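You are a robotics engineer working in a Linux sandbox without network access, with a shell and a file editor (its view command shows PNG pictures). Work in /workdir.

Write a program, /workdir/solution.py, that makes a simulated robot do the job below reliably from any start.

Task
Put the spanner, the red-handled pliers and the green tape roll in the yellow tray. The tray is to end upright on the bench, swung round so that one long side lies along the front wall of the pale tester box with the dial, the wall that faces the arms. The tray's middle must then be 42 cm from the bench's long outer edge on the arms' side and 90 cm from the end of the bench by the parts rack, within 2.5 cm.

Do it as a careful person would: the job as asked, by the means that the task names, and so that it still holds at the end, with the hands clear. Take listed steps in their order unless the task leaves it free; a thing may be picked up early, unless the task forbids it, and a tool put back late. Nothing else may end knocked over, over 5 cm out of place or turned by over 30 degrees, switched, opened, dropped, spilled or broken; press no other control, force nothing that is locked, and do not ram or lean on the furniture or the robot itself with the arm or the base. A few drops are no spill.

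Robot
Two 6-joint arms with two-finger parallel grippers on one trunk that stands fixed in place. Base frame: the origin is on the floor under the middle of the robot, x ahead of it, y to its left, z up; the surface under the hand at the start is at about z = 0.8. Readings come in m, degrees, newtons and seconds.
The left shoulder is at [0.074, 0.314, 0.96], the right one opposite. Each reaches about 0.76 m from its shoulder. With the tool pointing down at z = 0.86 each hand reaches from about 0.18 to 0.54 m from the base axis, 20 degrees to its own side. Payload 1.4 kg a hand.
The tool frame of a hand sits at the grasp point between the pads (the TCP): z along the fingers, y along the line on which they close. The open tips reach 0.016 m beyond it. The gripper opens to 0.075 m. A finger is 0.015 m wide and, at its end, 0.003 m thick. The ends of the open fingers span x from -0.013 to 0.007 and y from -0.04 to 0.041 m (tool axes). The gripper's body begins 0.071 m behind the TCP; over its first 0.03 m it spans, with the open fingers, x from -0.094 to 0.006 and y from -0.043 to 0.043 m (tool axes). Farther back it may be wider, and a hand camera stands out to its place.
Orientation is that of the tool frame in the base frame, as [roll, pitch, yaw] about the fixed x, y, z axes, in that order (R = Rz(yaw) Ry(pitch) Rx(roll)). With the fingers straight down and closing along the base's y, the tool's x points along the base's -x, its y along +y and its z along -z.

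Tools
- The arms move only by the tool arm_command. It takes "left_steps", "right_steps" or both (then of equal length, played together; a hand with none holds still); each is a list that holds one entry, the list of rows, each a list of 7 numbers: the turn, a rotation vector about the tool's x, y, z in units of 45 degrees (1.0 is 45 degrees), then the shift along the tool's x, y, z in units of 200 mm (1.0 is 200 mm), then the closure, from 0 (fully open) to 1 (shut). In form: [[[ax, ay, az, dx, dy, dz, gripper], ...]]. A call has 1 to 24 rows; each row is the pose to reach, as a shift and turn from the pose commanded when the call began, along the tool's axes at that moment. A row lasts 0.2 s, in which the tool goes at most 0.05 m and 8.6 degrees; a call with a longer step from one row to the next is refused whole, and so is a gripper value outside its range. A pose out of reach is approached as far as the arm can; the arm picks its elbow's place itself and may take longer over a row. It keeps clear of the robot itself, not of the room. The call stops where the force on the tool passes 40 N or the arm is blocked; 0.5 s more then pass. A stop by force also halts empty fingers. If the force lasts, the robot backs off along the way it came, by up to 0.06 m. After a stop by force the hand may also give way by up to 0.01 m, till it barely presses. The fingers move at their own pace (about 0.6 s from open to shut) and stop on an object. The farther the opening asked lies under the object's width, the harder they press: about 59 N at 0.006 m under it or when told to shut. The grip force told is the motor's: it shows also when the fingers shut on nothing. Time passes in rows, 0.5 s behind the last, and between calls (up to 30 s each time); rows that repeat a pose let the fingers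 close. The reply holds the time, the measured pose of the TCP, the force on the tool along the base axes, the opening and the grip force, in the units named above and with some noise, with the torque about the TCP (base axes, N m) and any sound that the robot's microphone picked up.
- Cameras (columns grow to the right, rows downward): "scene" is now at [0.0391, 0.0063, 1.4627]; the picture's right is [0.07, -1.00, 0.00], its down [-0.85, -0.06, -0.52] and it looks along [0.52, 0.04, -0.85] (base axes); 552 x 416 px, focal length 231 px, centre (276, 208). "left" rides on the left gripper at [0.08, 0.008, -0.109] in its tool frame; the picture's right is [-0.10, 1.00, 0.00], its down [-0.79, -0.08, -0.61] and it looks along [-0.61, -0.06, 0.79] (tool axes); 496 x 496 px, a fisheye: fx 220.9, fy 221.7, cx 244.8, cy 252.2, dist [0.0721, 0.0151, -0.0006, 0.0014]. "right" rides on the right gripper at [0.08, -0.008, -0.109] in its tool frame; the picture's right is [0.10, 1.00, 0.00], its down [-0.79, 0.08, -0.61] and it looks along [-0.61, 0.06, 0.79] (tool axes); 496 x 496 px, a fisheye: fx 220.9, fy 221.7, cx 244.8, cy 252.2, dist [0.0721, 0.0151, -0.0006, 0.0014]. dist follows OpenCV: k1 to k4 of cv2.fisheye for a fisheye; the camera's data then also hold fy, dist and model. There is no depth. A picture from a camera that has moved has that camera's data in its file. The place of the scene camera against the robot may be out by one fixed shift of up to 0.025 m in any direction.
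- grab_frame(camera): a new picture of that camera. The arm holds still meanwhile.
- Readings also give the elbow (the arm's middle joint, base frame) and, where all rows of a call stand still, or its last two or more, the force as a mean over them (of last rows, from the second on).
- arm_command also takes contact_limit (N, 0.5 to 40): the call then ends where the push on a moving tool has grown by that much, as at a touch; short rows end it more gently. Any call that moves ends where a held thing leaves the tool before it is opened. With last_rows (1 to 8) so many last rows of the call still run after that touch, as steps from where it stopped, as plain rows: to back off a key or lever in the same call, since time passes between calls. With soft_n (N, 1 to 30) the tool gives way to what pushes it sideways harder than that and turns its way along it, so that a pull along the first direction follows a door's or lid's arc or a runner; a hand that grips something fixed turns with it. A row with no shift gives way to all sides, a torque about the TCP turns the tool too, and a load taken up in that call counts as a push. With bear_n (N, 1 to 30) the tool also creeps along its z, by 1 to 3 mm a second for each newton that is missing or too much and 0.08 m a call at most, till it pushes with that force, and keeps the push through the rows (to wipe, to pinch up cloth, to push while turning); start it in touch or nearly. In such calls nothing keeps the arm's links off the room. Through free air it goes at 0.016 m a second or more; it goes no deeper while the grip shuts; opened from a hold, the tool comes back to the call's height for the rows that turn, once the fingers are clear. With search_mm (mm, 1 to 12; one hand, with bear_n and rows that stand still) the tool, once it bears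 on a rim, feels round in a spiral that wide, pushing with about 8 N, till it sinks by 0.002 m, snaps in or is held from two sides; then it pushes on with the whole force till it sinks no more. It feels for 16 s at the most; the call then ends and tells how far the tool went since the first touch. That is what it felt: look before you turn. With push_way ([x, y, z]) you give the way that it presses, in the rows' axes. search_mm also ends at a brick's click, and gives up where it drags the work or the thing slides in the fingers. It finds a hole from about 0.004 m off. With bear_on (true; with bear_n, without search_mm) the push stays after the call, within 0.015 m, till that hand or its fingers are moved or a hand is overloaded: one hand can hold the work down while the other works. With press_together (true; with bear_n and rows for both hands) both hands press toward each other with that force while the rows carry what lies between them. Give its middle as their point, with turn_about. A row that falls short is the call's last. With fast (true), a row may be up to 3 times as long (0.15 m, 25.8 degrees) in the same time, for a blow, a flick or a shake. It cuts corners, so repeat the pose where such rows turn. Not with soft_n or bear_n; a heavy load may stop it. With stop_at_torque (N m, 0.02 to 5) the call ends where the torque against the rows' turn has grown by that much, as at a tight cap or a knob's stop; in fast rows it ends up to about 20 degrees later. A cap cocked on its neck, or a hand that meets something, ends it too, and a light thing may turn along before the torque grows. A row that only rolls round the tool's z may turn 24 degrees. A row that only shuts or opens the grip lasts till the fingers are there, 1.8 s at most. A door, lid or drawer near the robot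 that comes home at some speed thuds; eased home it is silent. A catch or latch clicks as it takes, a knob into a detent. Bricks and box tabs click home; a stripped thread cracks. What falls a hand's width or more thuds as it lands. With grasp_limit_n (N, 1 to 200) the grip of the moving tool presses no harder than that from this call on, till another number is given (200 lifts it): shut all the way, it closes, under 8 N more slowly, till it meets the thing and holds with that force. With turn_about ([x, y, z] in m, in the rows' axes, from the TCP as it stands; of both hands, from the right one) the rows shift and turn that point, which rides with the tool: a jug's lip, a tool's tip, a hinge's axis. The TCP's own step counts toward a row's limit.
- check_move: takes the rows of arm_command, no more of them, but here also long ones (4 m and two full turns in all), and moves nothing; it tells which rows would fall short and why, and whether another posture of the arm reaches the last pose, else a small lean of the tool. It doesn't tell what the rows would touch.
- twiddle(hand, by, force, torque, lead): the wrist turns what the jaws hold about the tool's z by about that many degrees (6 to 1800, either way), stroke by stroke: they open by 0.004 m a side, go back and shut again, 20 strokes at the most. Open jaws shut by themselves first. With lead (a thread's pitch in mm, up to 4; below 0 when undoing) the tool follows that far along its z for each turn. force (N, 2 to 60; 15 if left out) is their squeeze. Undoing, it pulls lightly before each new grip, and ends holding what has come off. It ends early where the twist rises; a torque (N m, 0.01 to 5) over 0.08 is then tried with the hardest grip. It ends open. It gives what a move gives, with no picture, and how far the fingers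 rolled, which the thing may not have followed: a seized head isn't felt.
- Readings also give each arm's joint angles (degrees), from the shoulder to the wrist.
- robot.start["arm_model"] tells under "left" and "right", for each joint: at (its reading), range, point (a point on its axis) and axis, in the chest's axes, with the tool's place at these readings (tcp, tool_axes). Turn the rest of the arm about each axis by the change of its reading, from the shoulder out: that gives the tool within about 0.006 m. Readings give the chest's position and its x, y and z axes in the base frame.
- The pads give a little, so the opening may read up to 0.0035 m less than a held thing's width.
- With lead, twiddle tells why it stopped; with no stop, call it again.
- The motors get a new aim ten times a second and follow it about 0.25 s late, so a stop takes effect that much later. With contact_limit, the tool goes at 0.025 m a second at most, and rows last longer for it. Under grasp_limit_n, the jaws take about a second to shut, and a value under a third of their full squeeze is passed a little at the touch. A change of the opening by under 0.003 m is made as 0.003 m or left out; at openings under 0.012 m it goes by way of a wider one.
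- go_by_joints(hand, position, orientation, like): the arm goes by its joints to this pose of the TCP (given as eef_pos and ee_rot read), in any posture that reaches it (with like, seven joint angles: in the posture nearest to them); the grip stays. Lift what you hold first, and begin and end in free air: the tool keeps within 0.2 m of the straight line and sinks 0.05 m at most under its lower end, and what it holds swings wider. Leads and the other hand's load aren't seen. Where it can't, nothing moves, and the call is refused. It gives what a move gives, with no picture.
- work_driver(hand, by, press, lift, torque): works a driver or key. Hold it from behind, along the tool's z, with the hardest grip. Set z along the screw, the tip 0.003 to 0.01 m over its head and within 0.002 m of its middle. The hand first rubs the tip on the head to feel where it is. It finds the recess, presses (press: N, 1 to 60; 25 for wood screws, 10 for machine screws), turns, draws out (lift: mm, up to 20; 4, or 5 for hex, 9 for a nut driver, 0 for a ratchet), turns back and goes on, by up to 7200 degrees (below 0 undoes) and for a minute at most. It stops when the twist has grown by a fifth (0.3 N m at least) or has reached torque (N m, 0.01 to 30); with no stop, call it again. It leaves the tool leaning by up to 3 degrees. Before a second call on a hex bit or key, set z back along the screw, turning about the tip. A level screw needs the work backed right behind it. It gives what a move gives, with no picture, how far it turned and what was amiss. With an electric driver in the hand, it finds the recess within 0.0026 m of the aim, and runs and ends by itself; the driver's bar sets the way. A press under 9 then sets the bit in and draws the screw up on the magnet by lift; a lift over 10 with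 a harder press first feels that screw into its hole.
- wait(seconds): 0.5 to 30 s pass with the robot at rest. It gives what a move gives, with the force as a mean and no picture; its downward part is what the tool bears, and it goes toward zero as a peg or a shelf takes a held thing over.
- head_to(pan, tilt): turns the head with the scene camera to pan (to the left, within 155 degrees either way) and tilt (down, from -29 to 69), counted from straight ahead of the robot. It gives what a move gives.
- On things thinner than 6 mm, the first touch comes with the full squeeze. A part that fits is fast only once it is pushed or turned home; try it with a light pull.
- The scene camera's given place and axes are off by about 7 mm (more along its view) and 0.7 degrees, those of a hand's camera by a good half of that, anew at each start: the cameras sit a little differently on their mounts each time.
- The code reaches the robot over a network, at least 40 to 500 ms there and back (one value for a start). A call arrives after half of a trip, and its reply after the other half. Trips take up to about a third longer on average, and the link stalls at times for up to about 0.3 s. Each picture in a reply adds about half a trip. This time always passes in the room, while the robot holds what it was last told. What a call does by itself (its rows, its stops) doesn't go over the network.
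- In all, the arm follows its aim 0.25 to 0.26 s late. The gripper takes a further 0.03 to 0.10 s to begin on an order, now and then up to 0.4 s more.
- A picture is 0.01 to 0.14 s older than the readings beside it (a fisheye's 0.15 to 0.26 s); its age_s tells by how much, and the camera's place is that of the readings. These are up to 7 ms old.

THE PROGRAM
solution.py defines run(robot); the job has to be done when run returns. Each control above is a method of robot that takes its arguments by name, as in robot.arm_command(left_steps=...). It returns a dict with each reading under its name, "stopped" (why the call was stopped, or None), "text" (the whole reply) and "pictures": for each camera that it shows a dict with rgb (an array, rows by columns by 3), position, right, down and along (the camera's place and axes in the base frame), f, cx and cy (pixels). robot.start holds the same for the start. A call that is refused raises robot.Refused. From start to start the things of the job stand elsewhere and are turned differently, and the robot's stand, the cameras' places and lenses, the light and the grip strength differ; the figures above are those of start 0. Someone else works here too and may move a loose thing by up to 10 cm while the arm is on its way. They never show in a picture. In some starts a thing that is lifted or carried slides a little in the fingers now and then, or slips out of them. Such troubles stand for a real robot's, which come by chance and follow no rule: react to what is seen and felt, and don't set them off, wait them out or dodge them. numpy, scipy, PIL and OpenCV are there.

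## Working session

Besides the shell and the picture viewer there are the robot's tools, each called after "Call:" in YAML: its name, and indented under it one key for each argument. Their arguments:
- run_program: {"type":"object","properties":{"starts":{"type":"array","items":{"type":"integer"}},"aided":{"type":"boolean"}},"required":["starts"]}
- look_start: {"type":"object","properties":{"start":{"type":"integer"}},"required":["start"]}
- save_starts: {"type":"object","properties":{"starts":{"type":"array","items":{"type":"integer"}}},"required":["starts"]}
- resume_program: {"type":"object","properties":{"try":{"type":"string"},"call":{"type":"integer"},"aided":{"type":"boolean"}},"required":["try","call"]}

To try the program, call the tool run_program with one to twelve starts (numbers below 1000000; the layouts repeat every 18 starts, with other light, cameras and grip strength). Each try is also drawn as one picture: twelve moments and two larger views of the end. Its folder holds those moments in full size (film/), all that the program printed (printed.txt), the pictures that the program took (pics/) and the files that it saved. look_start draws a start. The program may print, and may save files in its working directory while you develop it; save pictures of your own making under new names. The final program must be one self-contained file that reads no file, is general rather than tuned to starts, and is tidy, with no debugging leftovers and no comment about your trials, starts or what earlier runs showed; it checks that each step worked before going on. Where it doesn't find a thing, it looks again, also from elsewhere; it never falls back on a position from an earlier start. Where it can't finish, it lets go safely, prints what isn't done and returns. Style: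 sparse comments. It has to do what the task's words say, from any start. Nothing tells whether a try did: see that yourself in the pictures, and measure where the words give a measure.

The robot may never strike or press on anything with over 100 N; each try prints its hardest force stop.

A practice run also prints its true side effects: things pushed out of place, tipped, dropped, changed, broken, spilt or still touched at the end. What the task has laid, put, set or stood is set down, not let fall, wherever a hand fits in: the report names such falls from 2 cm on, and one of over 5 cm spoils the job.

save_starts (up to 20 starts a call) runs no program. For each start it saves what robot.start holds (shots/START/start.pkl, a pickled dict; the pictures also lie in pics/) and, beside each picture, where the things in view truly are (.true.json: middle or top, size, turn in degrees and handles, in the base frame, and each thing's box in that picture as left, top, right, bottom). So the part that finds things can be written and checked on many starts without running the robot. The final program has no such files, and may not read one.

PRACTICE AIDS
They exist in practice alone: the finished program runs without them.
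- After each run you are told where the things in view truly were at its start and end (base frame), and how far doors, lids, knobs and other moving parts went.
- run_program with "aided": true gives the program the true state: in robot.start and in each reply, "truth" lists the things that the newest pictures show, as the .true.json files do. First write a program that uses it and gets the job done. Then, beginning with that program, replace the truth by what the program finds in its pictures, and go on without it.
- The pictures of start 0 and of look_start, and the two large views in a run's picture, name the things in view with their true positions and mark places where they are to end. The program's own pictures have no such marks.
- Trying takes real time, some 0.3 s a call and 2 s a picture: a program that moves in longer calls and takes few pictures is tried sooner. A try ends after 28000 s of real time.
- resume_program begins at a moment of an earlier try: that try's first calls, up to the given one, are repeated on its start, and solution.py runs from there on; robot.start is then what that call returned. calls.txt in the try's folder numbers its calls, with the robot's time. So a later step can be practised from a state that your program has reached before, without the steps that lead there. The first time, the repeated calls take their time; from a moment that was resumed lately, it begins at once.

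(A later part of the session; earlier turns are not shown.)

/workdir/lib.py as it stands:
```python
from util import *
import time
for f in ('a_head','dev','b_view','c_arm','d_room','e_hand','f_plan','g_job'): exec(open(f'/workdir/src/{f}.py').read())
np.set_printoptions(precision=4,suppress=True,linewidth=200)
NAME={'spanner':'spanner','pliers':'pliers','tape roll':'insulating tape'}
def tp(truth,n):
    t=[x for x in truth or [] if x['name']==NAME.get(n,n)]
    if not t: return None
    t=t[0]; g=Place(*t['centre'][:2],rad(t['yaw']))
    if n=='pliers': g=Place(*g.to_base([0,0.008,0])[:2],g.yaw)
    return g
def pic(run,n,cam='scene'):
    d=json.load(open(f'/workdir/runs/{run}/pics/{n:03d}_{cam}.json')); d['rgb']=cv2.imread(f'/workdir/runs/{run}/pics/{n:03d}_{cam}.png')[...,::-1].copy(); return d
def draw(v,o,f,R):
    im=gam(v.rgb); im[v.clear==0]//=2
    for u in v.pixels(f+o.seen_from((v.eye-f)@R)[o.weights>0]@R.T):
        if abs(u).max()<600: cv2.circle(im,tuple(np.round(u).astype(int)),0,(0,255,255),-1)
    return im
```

Call:
resume_program:
  try: "028_start111"
  call: 89

```text
start 111: the program ran to its end; ended at 871 s after 227 calls; force stops 0; side effects: none; picture: runs/030_start111/film.png
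truly, at the start (base frame, m): spanner middle [0.514, 0.352, 0.804], turned -99.0 degrees; parts tray middle [0.52, 0.02, 0.845], turned -65.0 degrees; pliers middle [0.375, 0.243, 0.808], turned -14.0 degrees; insulating tape middle [0.362, -0.286, 0.809], turned -102.0 degrees; bench end top [0.87, 0.27, 0.8], turned -90.0 degrees; long bolt middle [0.418, -0.347, 0.893], turned -86.0 degrees; tub at the bench end middle [0.59, -0.22, 0.821], turned -90.0 degrees; finished motor middle [0.375, -0.397, 0.875], turned -86.0 degrees; long bolt middle [0.425, -0.44, 0.893], turned -86.0 degrees; pump cord middle [0.525, -0.402, 1.021]; long bolt middle [0.325, -0.354, 0.893], turned -86.0 degrees; motor cover middle [0.375, -0.397, 0.996], turned -86.0 degrees; pump cord middle [0.554, -0.567, 0.987]; screw tub middle [0.611, -0.558, 0.817], turned -90.0 degrees; waiting motor's plug middle [0.782, -0.19, 0.812], turned -91.0 degrees; motor cover middle [0.67, 0.58, 0.854], turned -90.0 degrees
truly, at the end (base frame, m): spanner middle [0.638, 0.04, 0.808], turned 86.0 degrees; parts tray middle [0.693, 0.012, 0.845], turned -90.0 degrees; pliers middle [0.692, -0.008, 0.812], turned -74.0 degrees; insulating tape middle [0.699, 0.057, 0.824], turned 57.0 degrees; motor cover middle [0.375, -0.397, 0.996], turned -86.0 degrees; long bolt middle [0.332, -0.447, 0.893], turned -86.0 degrees; long bolt middle [0.32, -0.488, 0.893], turned -82.0 degrees; long bolt middle [0.325, -0.354, 0.893], turned -86.0 degrees; motor cover middle [0.373, -0.528, 0.996], turned -82.0 degrees; long bolt middle [0.333, -0.581, 0.893], turned -82.0 degrees; finished motor middle [0.375, -0.397, 0.875], turned -86.0 degrees; long bolt middle [0.321, -0.604, 0.893], turned -93.0 degrees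; long bolt middle [0.413, -0.475, 0.893], turned -82.0 degrees; finished motor middle [0.373, -0.528, 0.875], turned -82.0 degrees; long bolt middle [0.418, -0.347, 0.893], turned -86.0 degrees; motor cover middle [0.365, -0.653, 0.996], turned -93.0 degrees
truly, parts that move: socket bit turns from 0 (shut) to 360 (open) degrees: 0 at the start, 0 to 0 on the way, 0 at the end; test button slides from 0 (shut) to 4 (open) mm: -0 at the start, -0 to -0 on the way, -0 at the end
Setback: the spanner first had to be drawn into the open.
Setback: something is in the way of the spanner.
Setback: the spanner first had to be drawn into the open.
```

Call:
resume_program:
  try: "028_start111"
  call: 25

```text
start 111: the program ran to its end; ended at 513 s after 159 calls; force stops 0; side effects: none; picture: runs/031_start111/film.png
truly, at the start (base frame, m): spanner middle [0.514, 0.352, 0.804], turned -99.0 degrees; parts tray middle [0.52, 0.02, 0.845], turned -65.0 degrees; pliers middle [0.375, 0.243, 0.808], turned -14.0 degrees; insulating tape middle [0.362, -0.286, 0.809], turned -102.0 degrees; bench end top [0.87, 0.27, 0.8], turned -90.0 degrees; long bolt middle [0.418, -0.347, 0.893], turned -86.0 degrees; tub at the bench end middle [0.59, -0.22, 0.821], turned -90.0 degrees; finished motor middle [0.375, -0.397, 0.875], turned -86.0 degrees; long bolt middle [0.425, -0.44, 0.893], turned -86.0 degrees; pump cord middle [0.525, -0.402, 1.021]; long bolt middle [0.325, -0.354, 0.893], turned -86.0 degrees; motor cover middle [0.375, -0.397, 0.996], turned -86.0 degrees; pump cord middle [0.554, -0.567, 0.987]; screw tub middle [0.611, -0.558, 0.817], turned -90.0 degrees; waiting motor's plug middle [0.782, -0.19, 0.812], turned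 -91.0 degrees; motor cover middle [0.67, 0.58, 0.854], turned -90.0 degrees
truly, at the end (base frame, m): spanner middle [0.668, -0.01, 0.808], turned 58.0 degrees; parts tray middle [0.694, 0.012, 0.845], turned -90.0 degrees; pliers middle [0.709, -0.009, 0.814], turned -73.0 degrees; insulating tape middle [0.712, 0.048, 0.833], turned 35.0 degrees; motor cover middle [0.375, -0.397, 0.996], turned -86.0 degrees; long bolt middle [0.332, -0.447, 0.893], turned -86.0 degrees; long bolt middle [0.32, -0.488, 0.893], turned -82.0 degrees; long bolt middle [0.325, -0.354, 0.893], turned -86.0 degrees; motor cover middle [0.373, -0.528, 0.996], turned -82.0 degrees; long bolt middle [0.333, -0.581, 0.893], turned -82.0 degrees; finished motor middle [0.375, -0.397, 0.875], turned -86.0 degrees; long bolt middle [0.321, -0.604, 0.893], turned -93.0 degrees; long bolt middle [0.413, -0.475, 0.893], turned -82.0 degrees; finished motor middle [0.373, -0.528, 0.875], turned -82.0 degrees; long bolt middle [0.418, -0.347, 0.893], turned -86.0 degrees; motor cover middle [0.365, -0.653, 0.996], turned -93.0 degrees
truly, parts that move: test button slides from 0 (shut) to 4 (open) mm: -0 at the start, -0 to -0 on the way, -0 at the end
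```

```bash
cd /workdir && python3 show.py 030_start111 19 999 | grep -vE "shot#|^[0-9]+ tray|shift" | awk '/GRASP/{on=0} /scene pliers/{on=1} {print}' | grep -vE "scene (tape|pliers)" | cut -c1-150 | awk 'NR<=52'; python3 show.py 030_start111 75 999 q | grep -E "GRASP|DRAW|trouble|sight.*spanner"| cut -c1-150; echo; python3 show.py 031_start111 19 70 q | cut -c1-150
```

```text
25 349s l n18 [0.366 0.274 0.999] (-5 0 0) w0.0749 F[-7, 2, -4]   
27 sight#5 spanner [0.403 0.237 0.792] -13 s0.23 q0.25 e0.03
28 sight#5 spanner [0.361 0.144 0.809] 89 s0.37 q0.34 e0.26
29 356s l n9 [0.376 0.477 1.000] (29 4 0) w0.0749 F[3, 1, 1]   
31 sight#6 spanner [0.422 0.473 0.804] 13 s0.12 q0.00 e0.03
32 sight#6 spanner [0.608 0.438 0.798] -114 s0.49 q0.62 e0.26
33 GRASP left [0.589 0.396 0.818] (-114 -10 0) c46.3
35 362s l n3 [0.376 0.478 1.000] (29 4 0) w0.0449 F[-3, -2, -1]   
36 368s l n24 [0.507 0.420 0.968] (-96 -9 5) w0.0449 F[-11, -1, -4]   
37 370s l n7 [0.589 0.400 0.934] (-113 -12 3) w0.0449 F[3, 0, 2]   
39 sight#7 spanner [0.606 0.433 0.802] -113 s0.82 q0.91 e0.03
40 DRAW left [0.600 0.356 0.802] (40 40 0) c14.8
41 374s l n3 [0.588 0.400 0.932] (-113 -11 3) w0.0000 F[-8, 0, -2]   
42 379s l n24 [0.510 0.374 0.948] (3 24 21) w0.0000 F[9, 1, 1]   
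43 382s l n12 [0.589 0.349 0.923] (39 40 0) w0.0000 F[-10, 1, -2]   
45 sight#8 spanner [0.614 0.440 0.789] -113 s0.64 q0.64 e0.03
46 sight#8 spanner [0.614 0.439 0.789] -113 s0.64 q0.64 e0.04
47 388s l n14 [0.603 0.354 0.886] (40 41 0) w0.0000 F[0, -2, 2] B  
48 392s l n14 [0.601 0.357 0.843] (40 40 0) w0.0000 F[0, -1, 1] B  
49 395s l n13 [0.600 0.357 0.819] (40 40 0) w0.0000 F[-1, -1, 6] B  
50 397s l n5 [0.601 0.357 0.819] (40 40 0) w0.0000 F[-1, -1, 6] B  
51 400s l n14 [0.583 0.366 0.817] (37 49 -10) w0.0000 F[7, -4, 5] B  
52 402s l n9 [0.551 0.378 0.875] (40 38 1) w0.0000 F[-2, 0, -2]   
53 404s l n6 [0.582 0.369 0.953] (40 39 0) w0.0000 F[-7, 0, -1]   
54 trouble text=the spanner first had to be drawn into the open
55 406s l n3 [0.582 0.370 0.953] (40 39 0) w0.0300 F[0, 2, -1]   
56 412s l n21 [0.118 0.449 1.078] (70 24 1) w0.0300 F[2, -1, 1]   
61 scene spanner [0.578 0.436] -132 s0.35
62 440s l n24 [0.303 0.146 1.096] (-31 24 0) w0.0300 F[-4, 2, -4]   
63 443s l n10 [0.483 0.034 1.006] (-31 25 -1) w0.0300 F[-6, 3, -2]   
66 contents seen=1.0 area=[0.000 0.000 0.000]
67 447s l n11 [0.372 0.272 0.992] (-5 0 0) w0.0300 F[7, -1, 2]   
69 sight#11 spanner [0.404 0.238 0.794] -11 s0.21 q0.23 e0.03
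70 sight#11 spanner [0.573 0.438 0.814] -135 s0.79 q0.80 e0.26
71 GRASP left [0.535 0.399 0.816] (45 32 0) c8.2
73 455s l n3 [0.372 0.272 0.991] (-5 0 0) w0.0449 F[0, -1, 1]   
74 458s l n13 [0.532 0.397 0.933] (45 32 0) w0.0449 F[3, 0, 1]   
76 sight#12 spanner [0.588 0.447 0.792] -133 s0.73 q0.74 e0.03
77 sight#12 spanner [0.588 0.447 0.792] -133 s0.77 q0.74 e0.14
78 465s l n14 [0.550 0.408 0.890] (47 32 0) w0.0449 F[-7, -2, -1] B  
79 468s l n14 [0.557 0.410 0.860] (47 33 -1) w0.0449 F[0, 0, 5] B  
80 470s l n6 [0.558 0.410 0.859] (47 34 -1) w0.0449 F[0, 0, 6] B  
81 trouble text=something is in the way of the spanner
82 472s l n7 [0.550 0.407 0.913] (47 30 1) w0.0449 F[-7, 0, -4]   
83 473s l n3 [0.558 0.410 0.955] (48 32 0) w0.0449 F[-7, -2, -3]   
84 478s l n20 [0.121 0.456 1.079] (70 23 1) w0.0449 F[2, 0, 2]   
89 scene spanner [0.574 0.438] -128 s0.37
90 GRASP left [0.371 0.249 0.817] (-12 16 0) c0.6
92 505s l n3 [0.120 0.455 1.078] (70 23 1) w0.0749 F[0, 2, 2]   
93 510s l n19 [0.365 0.247 0.927] (-12 16 0) w0.0749 F[-5, 1, -1]   
95 sight#14 pliers [0.381 0.249 0.802] -14 s0.96 q1.00 e0.03
96 516s l n14 [0.381 0.247 0.888] (-14 17 0) w0.0749 F[-4, -1, 1] B  
76 sight#12 spanner [0.588 0.447 0.792] -133 s0.73 q0.74 e0.03
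77 sight#12 spanner [0.588 0.447 0.792] -133 s0.77 q0.74 e0.14
81 trouble text=something is in the way of the spanner
90 GRASP left [0.371 0.249 0.817] (-12 16 0) c0.6
134 GRASP right [0.360 -0.280 0.815] (-90 40 0) c5.1
185 sight#29 spanner [0.421 0.245 0.800] -8 s0.12 q0.07 e0.03
186 sight#29 spanner [0.575 0.440 0.810] 44 s0.61 q0.68 e0.26
187 GRASP left [0.537 0.402 0.816] (44 32 0) c20.1
192 sight#30 spanner [0.601 0.461 0.790] 46 s0.65 q0.77 e0.03
195 GRASP left [0.562 0.421 0.805] (46 40 0) c57.1
200 sight#32 spanner [0.604 0.465 0.791] 46 s0.68 q0.69 e0.03
201 sight#32 spanner [0.579 0.441 0.808] -132 s0.74 q0.66 e0.14
202 DRAW left [0.571 0.396 0.801] (40 40 0) c22.6
206 sight#33 spanner [0.607 0.464 0.789] 46 s0.66 q0.67 e0.03
207 sight#33 spanner [0.580 0.437 0.808] -133 s0.70 q0.59 e0.04
215 trouble text=the spanner first had to be drawn into the open
226 GRASP left [0.510 0.423 0.817] (32 16 0) c6.4
231 sight#36 spanner [0.552 0.454 0.809] -148 s0.91 q0.95 e0.03
236 sight#37 spanner [0.553 0.455 0.806] -149 s0.82 q0.74 e0.03
237 sight#37 spanner [0.553 0.455 0.806] -149 s0.82 q0.74 e0.14
242 sight#38 spanner [0.554 0.455 0.804] -149 s0.75 q0.70 e0.12

19 align shift=[0.005 0.009 0.002] raw=[0.009 0.008 0.003]
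22 scene tape roll [0.360 -0.290] 0 s0.87
23 scene pliers [0.374 0.246] -12 s0.91
27 sight#5 spanner [0.362 0.254 0.816] -16 s0.25 q0.17 e0.03
28 sight#5 spanner [0.586 0.450 0.790] 77 s0.44 q0.48 e0.26
31 sight#6 spanner [0.438 0.499 0.816] 4 s0.14 q0.07 e0.03
32 sight#6 spanner [0.570 0.443 0.801] -100 s0.63 q0.72 e0.26
33 GRASP left [0.562 0.397 0.818] (-100 -10 0) c7.5
34 shift now_cost=0.0 best_cost=0.2 then=0.2 best=[0.496 0.006 -1.052 0.800 0.000]
39 sight#7 spanner [0.572 0.437 0.805] -99 s0.86 q0.95 e0.03
44 sight#8 spanner [0.569 0.437 0.803] -99 s0.84 q0.77 e0.03
50 sight#9 spanner [0.567 0.435 0.802] -99 s0.74 q0.68 e0.12
54 RELEASE left [0.505 0.020 0.822] (85 -11 3) c5.4
```

```bash
cd /workdir && ls && wc -l src/*.py solution.py && cat build.py
```

```text
build.py
e1.py
e2.py
e3.py
e4.py
ed.py
kin.py
lib.py
pics
runs
scan.py
shots
show.py
sights.py
solution.py
src
src_ctx2
src_ctx3
src_ctx4
src_ctx5
start0
t1.py
t10.py
t11.py
t12.py
t13.py
t14.py
t15.py
t16.py
t17.py
t2.py
t20.py
t21.py
t22.py
t23.py
t24.py
t25.py
t26.py
t27.py
t28.py
t29.py
t3.py
t30.py
t31.py
t32.py
t33.py
t34.py
t35.py
t36.py
t37.py
t38.py
t39.py
t4.py
t40.py
t41.py
t42.py
t43.py
t44.py
t45.py
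t46.py
t47.py
t48.py
t49.py
t5.py
t50.py
t51.py
t52.py
t6.py
t7.py
t8.py
t9.py
util.py
v
    82 src/a_head.py
   270 src/b_view.py
   128 src/c_arm.py
   202 src/d_room.py
     9 src/dev.py
    51 src/e_hand.py
   170 src/f_plan.py
   406 src/g_job.py
   123 src/kin0.py
    14 src/x2.py
    33 src/x_rail.py
    47 src/x_tray1.py
  1317 solution.py
  2852 total
import sys,re
final=len(sys.argv)>1
parts=['a_head']+([] if final else ['dev'])+['b_view','c_arm','d_room','e_hand','f_plan','g_job']
s=''.join(open(f'/workdir/src/{p}.py').read() for p in parts)
drop,keep=('#D','  #F') if final else ('#F',None)
s=''.join(l for l in s.splitlines(True) if not l.rstrip().endswith(drop))
if final: s=s.replace('  #F\n','\n')
open('/workdir/solution.py','w').write(s); compile(s,'s','exec'); print(len(s.splitlines()),'lines')
```

```bash
cd /workdir && cat src/a_head.py src/b_view.py src/c_arm.py
```

```text
"""Load spanner, pliers and tape roll into the yellow tray, then slide the tray up to the tester box."""
import copy
import itertools
from collections import Counter
from contextlib import suppress
from dataclasses import dataclass, replace

import cv2
import numpy as np
from scipy import ndimage, optimize
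from scipy.spatial import KDTree
from scipy.spatial.transform import Rotation, Slerp

rad = np.radians
UP = np.array([0.0, 0.0, 1.0])

BENCH_Z = 0.8
GOAL_FROM_EDGE, GOAL_FROM_END = 0.42, 0.90
EDGE_BEYOND_MAT, END_BEYOND_MAT = 0.118, 0.03
TRAY_RIM, TRAY_FOOT, TRAY_HEIGHT, TRAY_FLOOR = np.array([0.14, 0.10]), np.array([0.125, 0.088]), 0.09, 0.004
PIVOT = 0.05  # how far the pliers' hinge lies ahead of their middle


class Trouble(Exception):
    """A step did not work."""


def turn(axis, angle):
    c, s = np.cos(angle), np.sin(angle)
    i, j = (axis + 1) % 3, (axis + 2) % 3
    R = np.zeros(np.shape(angle) + (3, 3))
    R[..., axis, axis] = 1
    R[..., i, i], R[..., i, j], R[..., j, i], R[..., j, j] = c, -s, s, c
    return R


def unit(v):
    return v / np.linalg.norm(v, axis=-1, keepdims=True)


def wrap(angle, period=2 * np.pi):
    return (angle + period / 2) % period - period / 2


def mesh(*axes):
    return np.stack(np.meshgrid(*axes, indexing="ij"), -1)


def plane(xs, ys, z):
    return mesh(xs, ys, [z])[:, :, 0]


def heading(R):
    return np.arctan2(R[1, 0] - R[0, 1], R[0, 0] + R[1, 1])


@dataclass
class Place:
    """Where something lies on the bench: its middle, the direction of its length and, if hinged, how far it is open."""
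    x: float
    y: float
    yaw: float = 0.0
    z: float = BENCH_Z
    spread: float = 0.0

    @property
    def foot(self):
        return np.array([self.x, self.y, self.z])

    def to_base(self, points):
        return np.asarray(points) @ turn(2, self.yaw).T + self.foot

    def to_own(self, points):
        return (np.asarray(points) - self.foot) @ turn(2, self.yaw)

    def gap(self, other):
        return np.hypot(self.x - other.x, self.y - other.y)

    def toward(self, other, share):
        return Place(*(a + share * (b - a) for a, b in ((self.x, other.x), (self.y, other.y), (self.yaw, other.yaw))))


# ---------------------------------------------------------------- shapes

class Outline:
    """The rim of a coloured patch, with outward normals; drop leads down to the foot of a wall of the same colour."""

    def __init__(self, colour, points, normals, drop=None, weights=None, grain=0.002, spread=0.0):
        self.colour, self.points, self.normals, self.grain, self.spread = colour, points, normals, grain, spread
        self.drop = np.zeros_like(points) if drop is None else drop
        self.weights = np.ones(len(points)) if weights is None else weights
        self.level = points[0, 2]

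    def seen_from(self, eye):
        wall = np.cross(np.cross(UP, self.normals), -self.drop)
        return self.points + self.drop * (np.sum(wall * (eye - self.points), 1) > 0)[:, None]


def trace(strokes, level):
    """Rim points and normals of round-ended strokes (path, radius, whether it adds or cuts)."""
    res, half = 0.0002, 550
    mask = np.zeros((2 * half, 2 * half), np.uint8)
    for path, radius, adds in strokes:
        path = np.round(np.array(path + path[-1:])[:, ::-1] / res + half).astype(np.int32)
        cv2.polylines(mask, [path], False, int(adds), round(2 * radius / res))
    rim = np.vstack([c[::10, 0, ::-1] for c in cv2.findContours(mask, cv2.RETR_LIST, cv2.CHAIN_APPROX_NONE)[0]])
    slope = np.stack([ndimage.gaussian_filter(mask * 1.0, 6, order=o)[tuple(rim.T)] for o in ((1, 0), (0, 1))], 1)
    return np.c_[(rim - half) * res, np.full(len(rim), level)], np.c_[-unit(slope), np.zeros(len(rim))]


def spanner_outline():
    points, normals = trace([([(-0.076, 0)], 0.0108, True), ([(-0.064, 0), (0.064, 0)], 0.007, True),
                             ([(0.074, 0)], 0.0148, True), ([(-0.076, 0)], 0.0075, False),
                             ([(0.077, 0), (0.1, 0)], 0.007, False)], 0.005)
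    # Edges that run on past its ends belong to something else.
    beyond = mesh(np.r_[-0.14:-0.095:0.002, 0.097:0.142:0.002], [-0.007, 0.007], [0.005]).reshape(-1, 3)
    return Outline("steel", np.vstack([points, beyond]), np.vstack([normals, unit(beyond * [0, 1, 0])]),
                   weights=np.r_[np.ones(len(points)), -np.ones(len(beyond))])


def pliers_outline(spread):
    handle = np.array([(-0.08, 0.0205), (-0.05, 0.0215), (-0.02, 0.019), (0.012, 0.0135)])
    handle = (handle - [PIVOT, 0]) @ turn(2, spread / 2)[:2, :2] + [PIVOT, 0]
    return Outline("red", *trace([([(x, side * y) for x, y in handle], 0.007, True) for side in (1, -1)], 0.008), spread=spread)


def tape_outline():
    points, normals = trace([([(0, 0)], 0.031, True), ([(0, 0)], 0.02, False)], 0.019)
    return Outline("green", points, normals, -0.019 * UP * (np.hypot(*points.T[:2]) > 0.025)[:, None])


def tray_outline():
    points, normals = [], []
    for out in np.array([[1.0, 0], [0, 1], [-1, 0], [0, -1]]):
        half = abs(out[::-1]) @ TRAY_RIM - 0.016
        for s in np.arange(-half, half + 1e-6, 0.004):
            points.append([*(out * TRAY_RIM + s * out[::-1]), TRAY_HEIGHT])
            normals.append([*out, 0])
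    points = np.array(points)
    return Outline("yellow", points, np.array(normals), points * [*(TRAY_FOOT / TRAY_RIM - 1), -1], grain=0.006)


def tray_distance(points):
    """How far points in the tray's frame are from its walls."""
    half = TRAY_FOOT + (TRAY_RIM - TRAY_FOOT) * np.clip(points[..., 2:] / TRAY_HEIGHT, 0, 1)
    return np.hypot(np.max(abs(points[..., :2]) - half, -1), np.maximum(points[..., 2] - TRAY_HEIGHT, 0))


@dataclass(eq=False)
class Thing:
    name: str
    outlines: list
    yaws: np.ndarray
    discs: np.ndarray  # rows of (x, radius) that cover it
    height: float
    spots: tuple  # where along x to take it, best first
    width: float
    opening: float
    hover: float  # how far over the grasp the last look is taken

    def centres(self):
        return np.outer(self.discs[:, 0], [1, 0, 0]) + self.height / 2 * UP

    def radii(self, place):
        return self.discs[:, 1] + abs(self.discs[:, 0] - PIVOT) * place.spread / 2

    def distance(self, place, points):
        x, y, z = np.moveaxis(place.to_own(points)[..., None, :], -1, 0)
        return np.maximum(np.hypot(x - self.discs[:, 0], y) - self.radii(place), z - self.height).min(-1)

    def hull(self, place):
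        ring = turn(2, rad(np.arange(0, 360, 30)))[:, :, 0]
        rim = (self.centres()[:, None] + self.radii(place)[:, None, None] * ring).reshape(-1, 3)
        return place.to_base(np.vstack([rim + side * self.height / 2 * UP for side in (1, -1)]))


ALL_ROUND = rad(np.arange(0, 360, 4))
SPANNER = Thing("spanner", [spanner_outline()], ALL_ROUND, np.c_[np.linspace(-0.074, 0.074, 7), np.full(7, 0.013)],
                0.008, (0.002, -0.015, 0.018, -0.03, 0.033, -0.047, 0.047), 0.014, 0.045, 0.025)
PLIERS = Thing("pliers", [pliers_outline(spread) for spread in rad(np.arange(0, 33, 4))], ALL_ROUND,
               np.array([(-0.06, 0.03), (-0.03, 0.028), (0, 0.023), (0.03, 0.015), (0.055, 0.013), (0.076, 0.01)]),
               0.016, (0.0, -0.012), 0.044, 0.075, 0.055)
TAPE = Thing("tape roll", [tape_outline()], np.zeros(1), np.array([(0, 0.031)]), 0.019, (0.0,), 0.062, 0.075, 0.033)
THINGS = SPANNER, PLIERS, TAPE
TRAY = tray_outline()
TRAY_HULL = np.array([[*(half * corner), z] for half, z in ((TRAY_RIM, TRAY_HEIGHT), (TRAY_FOOT, 0))
                      for corner in mesh(np.linspace(-1, 1, 5), np.linspace(-1, 1, 5)).reshape(-1, 2)])


# ---------------------------------------------------------------- pictures

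def sample(image, pixels):
    pixels = pixels.astype(np.float32)
    return cv2.remap(image, pixels[..., 0], pixels[..., 1], cv2.INTER_LINEAR, borderMode=cv2.BORDER_REPLICATE)


def peak(profiles):
    """Position (between samples) and height of the maximum along the last axis."""
    k = np.clip(np.argmax(profiles, -1), 1, profiles.shape[-1] - 2)[..., None]
    a, b, c = (np.take_along_axis(profiles, k + d, -1)[..., 0] for d in (-1, 0, 1))
    return k[..., 0] + np.clip(0.5 * (c - a) / np.maximum(2 * b - a - c, 1e-9), -1, 1), b


class View:
    """A picture with its camera; the rows of axes are right, down and along."""

    def __init__(self, picture):
        self.rgb = np.asarray(picture["rgb"], np.float32)[..., :3]
        self.eye = np.array(picture["position"], float)
        self.axes = Rotation.from_matrix([picture[k] for k in ("right", "down", "along")]).as_matrix()
        self.focal = np.array([picture["f"], picture.get("fy", picture["f"])])
        self.centre = np.array([picture["cx"], picture["cy"]]) - 0.5
        self.dist = picture["dist"] if picture.get("model") == "fisheye" else None
        self.stripes = {"pale": 0.0, "steel": 0.0}
        self.clear = np.zeros(self.rgb.shape[:2], np.float32)
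        self.clear[3:-3, 3:-3] = 1
        if self.dist is not None:
            self.clear[np.linalg.norm(mesh(*map(np.arange, self.clear.shape)) - self.centre[::-1], axis=-1) > 250] = 0

    def _radius(self, angle):
        if self.dist is None:
            return np.tan(np.minimum(angle, 1.5))
        return angle * np.polyval([*self.dist[::-1], 1], angle**2)

    def pixels(self, points):
        c = (points - self.eye) @ self.axes.T
        off = np.hypot(c[..., 0], c[..., 1]) + 1e-9
        return self.centre + self.focal * c[..., :2] * (self._radius(np.arctan2(off, c[..., 2])) / off)[..., None]

    def rays(self, pixels):
        d = (pixels - self.centre) / self.focal
        radius, table = np.linalg.norm(d, axis=-1, keepdims=True) + 1e-9, np.linspace(0, 1.5, 1500)
        angle = np.interp(radius, self._radius(table), table)
        return np.concatenate([d / radius * np.sin(angle), np.cos(angle)], -1) @ self.axes

    def onto(self, points, z):
        """Where the lines of sight through the points meet that height."""
        return self.eye + (points - self.eye) * (z - self.eye[2]) / np.minimum(points[..., 2:] - self.eye[2], -1e-3)

    def ground(self, z=BENCH_Z):
        """The point at that height behind each pixel."""
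        return self.onto(self.eye + self.rays(mesh(*map(np.arange, self.clear.shape))[..., ::-1]), z)

    def covered(self, points, margin=0):
        """The pixels that a convex body with these corners covers."""
        hull = cv2.convexHull(np.clip(self.pixels(points).round(), -2000, 2000).astype(np.int32))
        mask = cv2.fillPoly(np.zeros(self.clear.shape, np.uint8), [hull], 1)
        return cv2.polylines(mask, [hull], True, 1, 2 * margin + 1) > 0

    def without(self, mask):
        other = copy.copy(self)
        other.clear = self.clear * ~mask
        return other

    def tint(self, colour):
        """How far each pixel stands out in a colour: in grey levels, and as a share of its brightness."""
        r, g, b = np.moveaxis(self.rgb, 2, 0)
        if colour in self.stripes:
            # Steel is paler than the mat, and less lilac than both mat and rail.
            logs = np.log(self.rgb + 8)
            share = 0.6 * logs.min(2) if colour == "pale" else 0.35 * logs.min(2) + logs @ np.float32([-1.25, 2.5, -1.25])
            return self.rgb.min(2), share - self.stripes[colour]
        levels = {"yellow": np.minimum(r, 1.5 * g) - b - 0.3 * np.maximum(r - 1.5 * g, 0),
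                  "red": r - 2 * g + np.minimum(g, b), "green": 2 * (g - np.maximum(r, b))}[colour]
        share = levels / (self.rgb.max(2) + 20)
        return np.maximum(levels, 0), np.clip(share, 0.2 if colour == "yellow" else 0.1, 0.5)

    def search(self, outlines, about, extent, yaws):
        """The place within extent of about where the picture's edges follow one of the outlines best, and how well."""
        outline = outlines[-1]
        res = outline.grain
        size = int((np.hypot(*outline.points.T[:2]).max() + 2 * abs(outline.drop).max() + 0.005) / res)
        xs, ys = (res * np.arange(-int(e / res) - size, int(e / res) + size + 1) for e in extent)
        frame = Place(about.x, about.y, 0.0, about.z)
        at = self.pixels(frame.to_base(plane(xs, ys, outline.level)))
        flat = sample(cv2.GaussianBlur(self.tint(outline.colour)[1], (0, 0), 0.6 if self.dist is None else 1.0), at)
        gx, gy = (ndimage.gaussian_filter(flat, 0.8, order=o) for o in ((1, 0), (0, 1)))
        g = (gx + 1j * gy) / np.sqrt(gx**2 + gy**2 + 0.02**2) * (sample(self.clear, at) > 0.99)
        field = np.dstack([g.real, g.imag, (g * g).real, (g * g).imag]).astype(np.float32)
        best = None, -1.0
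        for outline, yaw in itertools.product(outlines, yaws):
            place = Place(about.x, about.y, yaw, about.z)
            points = self.onto(place.to_base(outline.seen_from(place.to_own(self.eye))), about.z + outline.level)
            cells = np.clip(np.round(frame.to_own(points)[:, :2] / res).astype(int) + size, 0, 2 * size)
            n = -(outline.normals[:, 0] + 1j * outline.normals[:, 1]) * np.exp(1j * yaw)
            kernel = np.zeros((2 * size + 1, 2 * size + 1, 4), np.float32)
            np.add.at(kernel, tuple(cells.T), np.c_[n.real, n.imag, 0.5 * (n * n).real, 0.5 * (n * n).imag] * outline.weights[:, None])
            _, score, _, (j, i) = cv2.minMaxLoc(cv2.matchTemplate(field, kernel, cv2.TM_CCORR) / (1.5 * np.sum(outline.weights > 0)))
            if score > best[1]:
                best = Place(about.x + xs[i + size], about.y + ys[j + size], wrap(yaw), about.z, outline.spread), score
        return best

    def fit(self, outline, guess, reach, height=1e-5, tilt=1e-5):
        """Fit an outline's pose to the edges, its height and tilt within the given spreads.

        Returns its foot, its axes and the share of the outline that the picture bears out."""
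        levels, share = self.tint(outline.colour)
        spread = np.array([0.03, 0.03, height, tilt, tilt, 0.15])

        def pose(x):
            x = x * spread
            return guess.foot + x[:3], Rotation.from_rotvec(x[3:]).as_matrix() @ turn(2, guess.yaw)

        x = np.zeros(6)
        for width in reach * np.array([1, 1, 0.6, 0.35, 0.2]):
            foot, R = pose(x)
            points = outline.seen_from((self.eye - foot) @ R)
            at = self.pixels(foot + points @ R.T)
            way = self.pixels(foot + (points + 1e-3 * np.cross(UP, outline.normals)) @ R.T) - at
            normal = unit(way) @ [[0, 1], [-1, 0]]
            span = max(2.5, width * np.median(np.linalg.norm(way, axis=1)) / 1e-3)
            steps = np.arange(-span, span + 0.1, 0.5)
            across = at[:, None] + steps[:, None] * normal[:, None]
            fall = -ndimage.gaussian_filter1d(sample(levels, across), 1.5, 1, order=1)
            if outline.colour != "steel":
                fall *= sample(share, across + 3 * normal[:, None]) < 0.33
            index, strength = peak(fall)
            found = at + (steps[0] + 0.5 * index)[:, None] * normal
            good = (strength > 2) & (outline.weights > 0) & (sample(self.clear, found[None])[0] > 0.99)
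            if outline.colour != "steel":
                good &= sample(share, (found - 1.5 * normal)[None])[0] > 0.3
            if good.sum() < 15:
                return foot, R, 0.0

            def offsets(x):
                foot, R = pose(x)
                return np.sum((self.pixels(foot + points[good] @ R.T) - found[good]) * normal[good], 1)

            x = optimize.least_squares(lambda x: np.r_[0.3 * np.arcsinh(offsets(x) / (0.12 * span)), x], x).x
        return *pose(x), np.sum(abs(offsets(x)) < 1.5) / np.sum(outline.weights > 0)

    def border(self, start, way, reach, along):
        """Two points on the first long, straight step from dark to pale on the bench top, going that way from start."""
        out, grey = np.arange(*reach, 0.002), self.tint("pale")[1]

        def steps(slant):
            frame = Place(*start, way + slant)
            slope = ndimage.gaussian_filter1d(sample(grey, self.pixels(frame.to_base(plane(out, along, 0)))), 2, 0, order=1)
            return frame, slope, np.median(slope, 1)

        frame, slope, profile = max(map(steps, rad(np.arange(-6, 6.1, 0.5))), key=lambda s: np.sum(np.maximum(s[2], 0)**3))
        if profile.max() < 0.009:
            raise Trouble("a border of the bench top is not in sight")
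        k = np.argmax(profile > 0.45 * profile.max())
        k = np.clip(k + np.argmax(profile[k:k + 6]), 5, len(out) - 6)
        at, strength = peak(slope[k - 5:k + 6].T)
        good = (strength > 0.5 * profile[k]) & (strength < 2.5 * profile[k])
        offset = out[k - 5] + 0.002 * at[good]
        line = optimize.least_squares(lambda c: np.polyval(c, along[good]) - offset, [0, out[k]], loss="cauchy", f_scale=0.001).x
        return frame.to_base(np.c_[np.polyval(line, along[[0, -1]]), along[[0, -1]], [0, 0]])


# ---------------------------------------------------------------- arms

SIDE = {"left": 1.0, "right": -1.0}
UPPER, FORE, ELBOW_BEND, WRIST = 0.264, 0.2523, rad(13.76), 0.074
WRIST_IN_TOOL = np.array([-0.044, 0.0, -0.1663])
OPEN, TIP = 0.075, 0.016
SPIN = 117  # degrees either way that the last joint turns
CREEP = 0.003  # m a row, while the tool seeks a light push


def shoulder(hand):
    return np.array([0.06, 0.3 * SIDE[hand], 0.96])


def links(hand, q):
    """Shoulder, elbow and the two wrist joints, and the tool's axes."""
    az, a, b, c, d, e = np.moveaxis(np.asarray(q, float), -1, 0)
    slopes = np.stack([np.full_like(a, np.pi / 2), a, a + b - ELBOW_BEND, a + b + c], -1)
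    ways = np.stack([np.sin(slopes) * np.cos(az)[..., None], np.sin(slopes) * np.sin(az)[..., None], np.cos(slopes)], -1)
    joints = shoulder(hand) + np.cumsum(ways * np.array([0.02, UPPER, FORE, WRIST])[:, None], -2)
    return joints, turn(2, az) @ turn(1, a + b + c) @ turn(0, d) @ turn(2, e)


def forward(hand, q):
    joints, R = links(hand, q)
    return joints[..., 3, :] - R @ WRIST_IN_TOOL, R


def inverse(hand, p, R, spin=SPIN):
    """Joint angles for a tool pose, and how far (roughly in m) it lies inside the arm's limits."""
    w = p + R @ WRIST_IN_TOOL - shoulder(hand)
    az = np.arctan2(w[..., 1], w[..., 0])
    M = turn(2, -az) @ R
    pitch = np.arctan2(M[..., 0, 2], M[..., 2, 2]) % (2 * np.pi)
    d, e = -np.arcsin(np.clip(M[..., 1, 2], -1, 1)), np.arctan2(M[..., 1, 0], M[..., 1, 1])
    r = np.hypot(w[..., 0], w[..., 1]) - 0.02 - WRIST * np.sin(pitch)
    h = w[..., 2] - WRIST * np.cos(pitch)
    span = np.hypot(r, h)
    bend = np.arccos(np.clip((span**2 - UPPER**2 - FORE**2) / (2 * UPPER * FORE), -1, 1))
    a = np.arctan2(r, h) - np.arctan2(FORE * np.sin(bend), UPPER + FORE * np.cos(bend))
    b = bend + ELBOW_BEND
    q = np.stack([az, a, b, pitch - a - b, d, e], -1)
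    return q, np.minimum(UPPER + FORE - span, 0.2 * np.min(rad([165, 88, 85, spin]) - abs(q[..., 2:]), -1))


def grip_axes(yaw, pitch=0.0, roll=0.0):
    """Fingers down, closing across yaw, their tips swung forward by pitch and to the left by roll."""
    return turn(2, yaw) @ turn(0, roll) @ turn(1, np.pi - np.asarray(pitch))


def lean_to_reach(hand, p, R):
    """Joint angles for the tool at p, leaning outward from R no more than it has to."""
    out = np.arctan2(*(p - shoulder(hand))[1::-1])
    q, slack = inverse(hand, p, turn(2, out) @ turn(1, -rad(np.arange(80.0))) @ turn(2, -out) @ R, 360)
    q[:, 5] = np.clip(q[:, 5], *rad([-SPIN, SPIN]))
    return q[np.argmax(np.minimum(slack, 0.012))]


def folded(hand, outward):
    return rad([outward * SIDE[hand], -30, 104, 83, 0, 0])


def between(vias, count):
    t = np.linspace(0, len(vias) - 1, count)
    return np.stack([np.interp(t, np.arange(len(vias)), column) for column in np.transpose(vias)], -1)


class Arms:
    def __init__(self, robot):
        self.robot, self.now = robot, robot.start
        self.closure = {"left": 0.0, "right": 0.0}

    def pose(self, hand):
        return np.array(self.now[hand + "_eef_pos"]), Rotation.from_euler("xyz", self.now[hand + "_ee_rot"], degrees=True).as_matrix()

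    def joints(self, hand):
        return inverse(hand, *self.pose(hand))[0]

    def width(self, hand):
        return self.now[hand + "_width"]

    def send(self, rows, **options):
        steps = {hand + "_steps": [[row + [self.closure[hand]] for row in block.tolist()]] for hand, block in rows.items()}
        try:
            self.now = self.robot.arm_command(**steps, **options)
        except self.robot.Refused as refusal:
            raise Trouble(f"a move was refused: {refusal}") from refusal
        note("move", n=len(next(iter(rows.values()))), options=options, now=self.now)  #D
        return self.now["stopped"]

    def follow(self, paths, step=0.035, **options):
        """Play paths (points, axes) that begin at the present poses; returns what stopped them, if anything."""
        cost = 0
        for p, R in paths.values():
            swing = Rotation.from_matrix(R[:-1].transpose(0, 2, 1) @ R[1:]).magnitude()
            cost = np.maximum(cost, np.maximum(np.linalg.norm(np.diff(p, axis=0), axis=1), 0.3 * swing) / step)
        along = np.r_[0, np.cumsum(cost + 1e-6)]
        t = np.linspace(0, 1, int(np.ceil(along[-1] * 1.25)) + 2)
        at = np.interp((t - 0.035 * np.sin(2 * np.pi * t)) * along[-1], along, np.arange(len(along)))
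        poses = {hand: (np.stack([np.interp(at, np.arange(len(p)), column) for column in p.T], 1),
                        Slerp(np.arange(len(p)), Rotation.from_matrix(R))(at)) for hand, (p, R) in paths.items()}
        for k in range(0, len(t) - 1, 24):
            rows = {hand: np.c_[(R[k].inv() * R[k + 1:k + 25]).as_rotvec() / rad(45), R[k].inv().apply(p[k + 1:k + 25] - p[k]) / 0.2]
                    for hand, (p, R) in poses.items()}
            if self.send(rows, **options):
                return self.now["stopped"]
        return None

    def swing(self, goals, **options):
        return self.follow({hand: forward(hand, between([self.joints(hand), *vias], 61)) for hand, vias in goals.items()}, **options)

    def line(self, hand, p, R=None, **options):
        p0, R0 = self.pose(hand)
        return self.follow({hand: (np.array([p0, p]), np.array([R0, R0 if R is None else R]))}, **options)

    def creep(self, hand, count, shift, axes):
        """Sink for so many rows with a push of a few newtons at most, while shifting sideways and turning to axes."""
        R = self.pose(hand)[1]
        last = np.r_[Rotation.from_matrix(R.T @ axes).as_rotvec() / rad(45), shift @ R / 0.2]
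        last /= max(1, np.linalg.norm(last[:3]) / (0.1 * count), np.linalg.norm(last[3:]) / (0.05 * count))
        return self.send({hand: np.outer(np.arange(1, count + 1) / count, last)}, bear_n=3, push_way=(-R[2]).tolist())

    def grip(self, hand, opening, **options):
        self.closure[hand] = float(np.clip(1 - opening / OPEN, 0, 1))
        self.send({hand: np.zeros((3, 6))}, **options)
        return self.width(hand)
```

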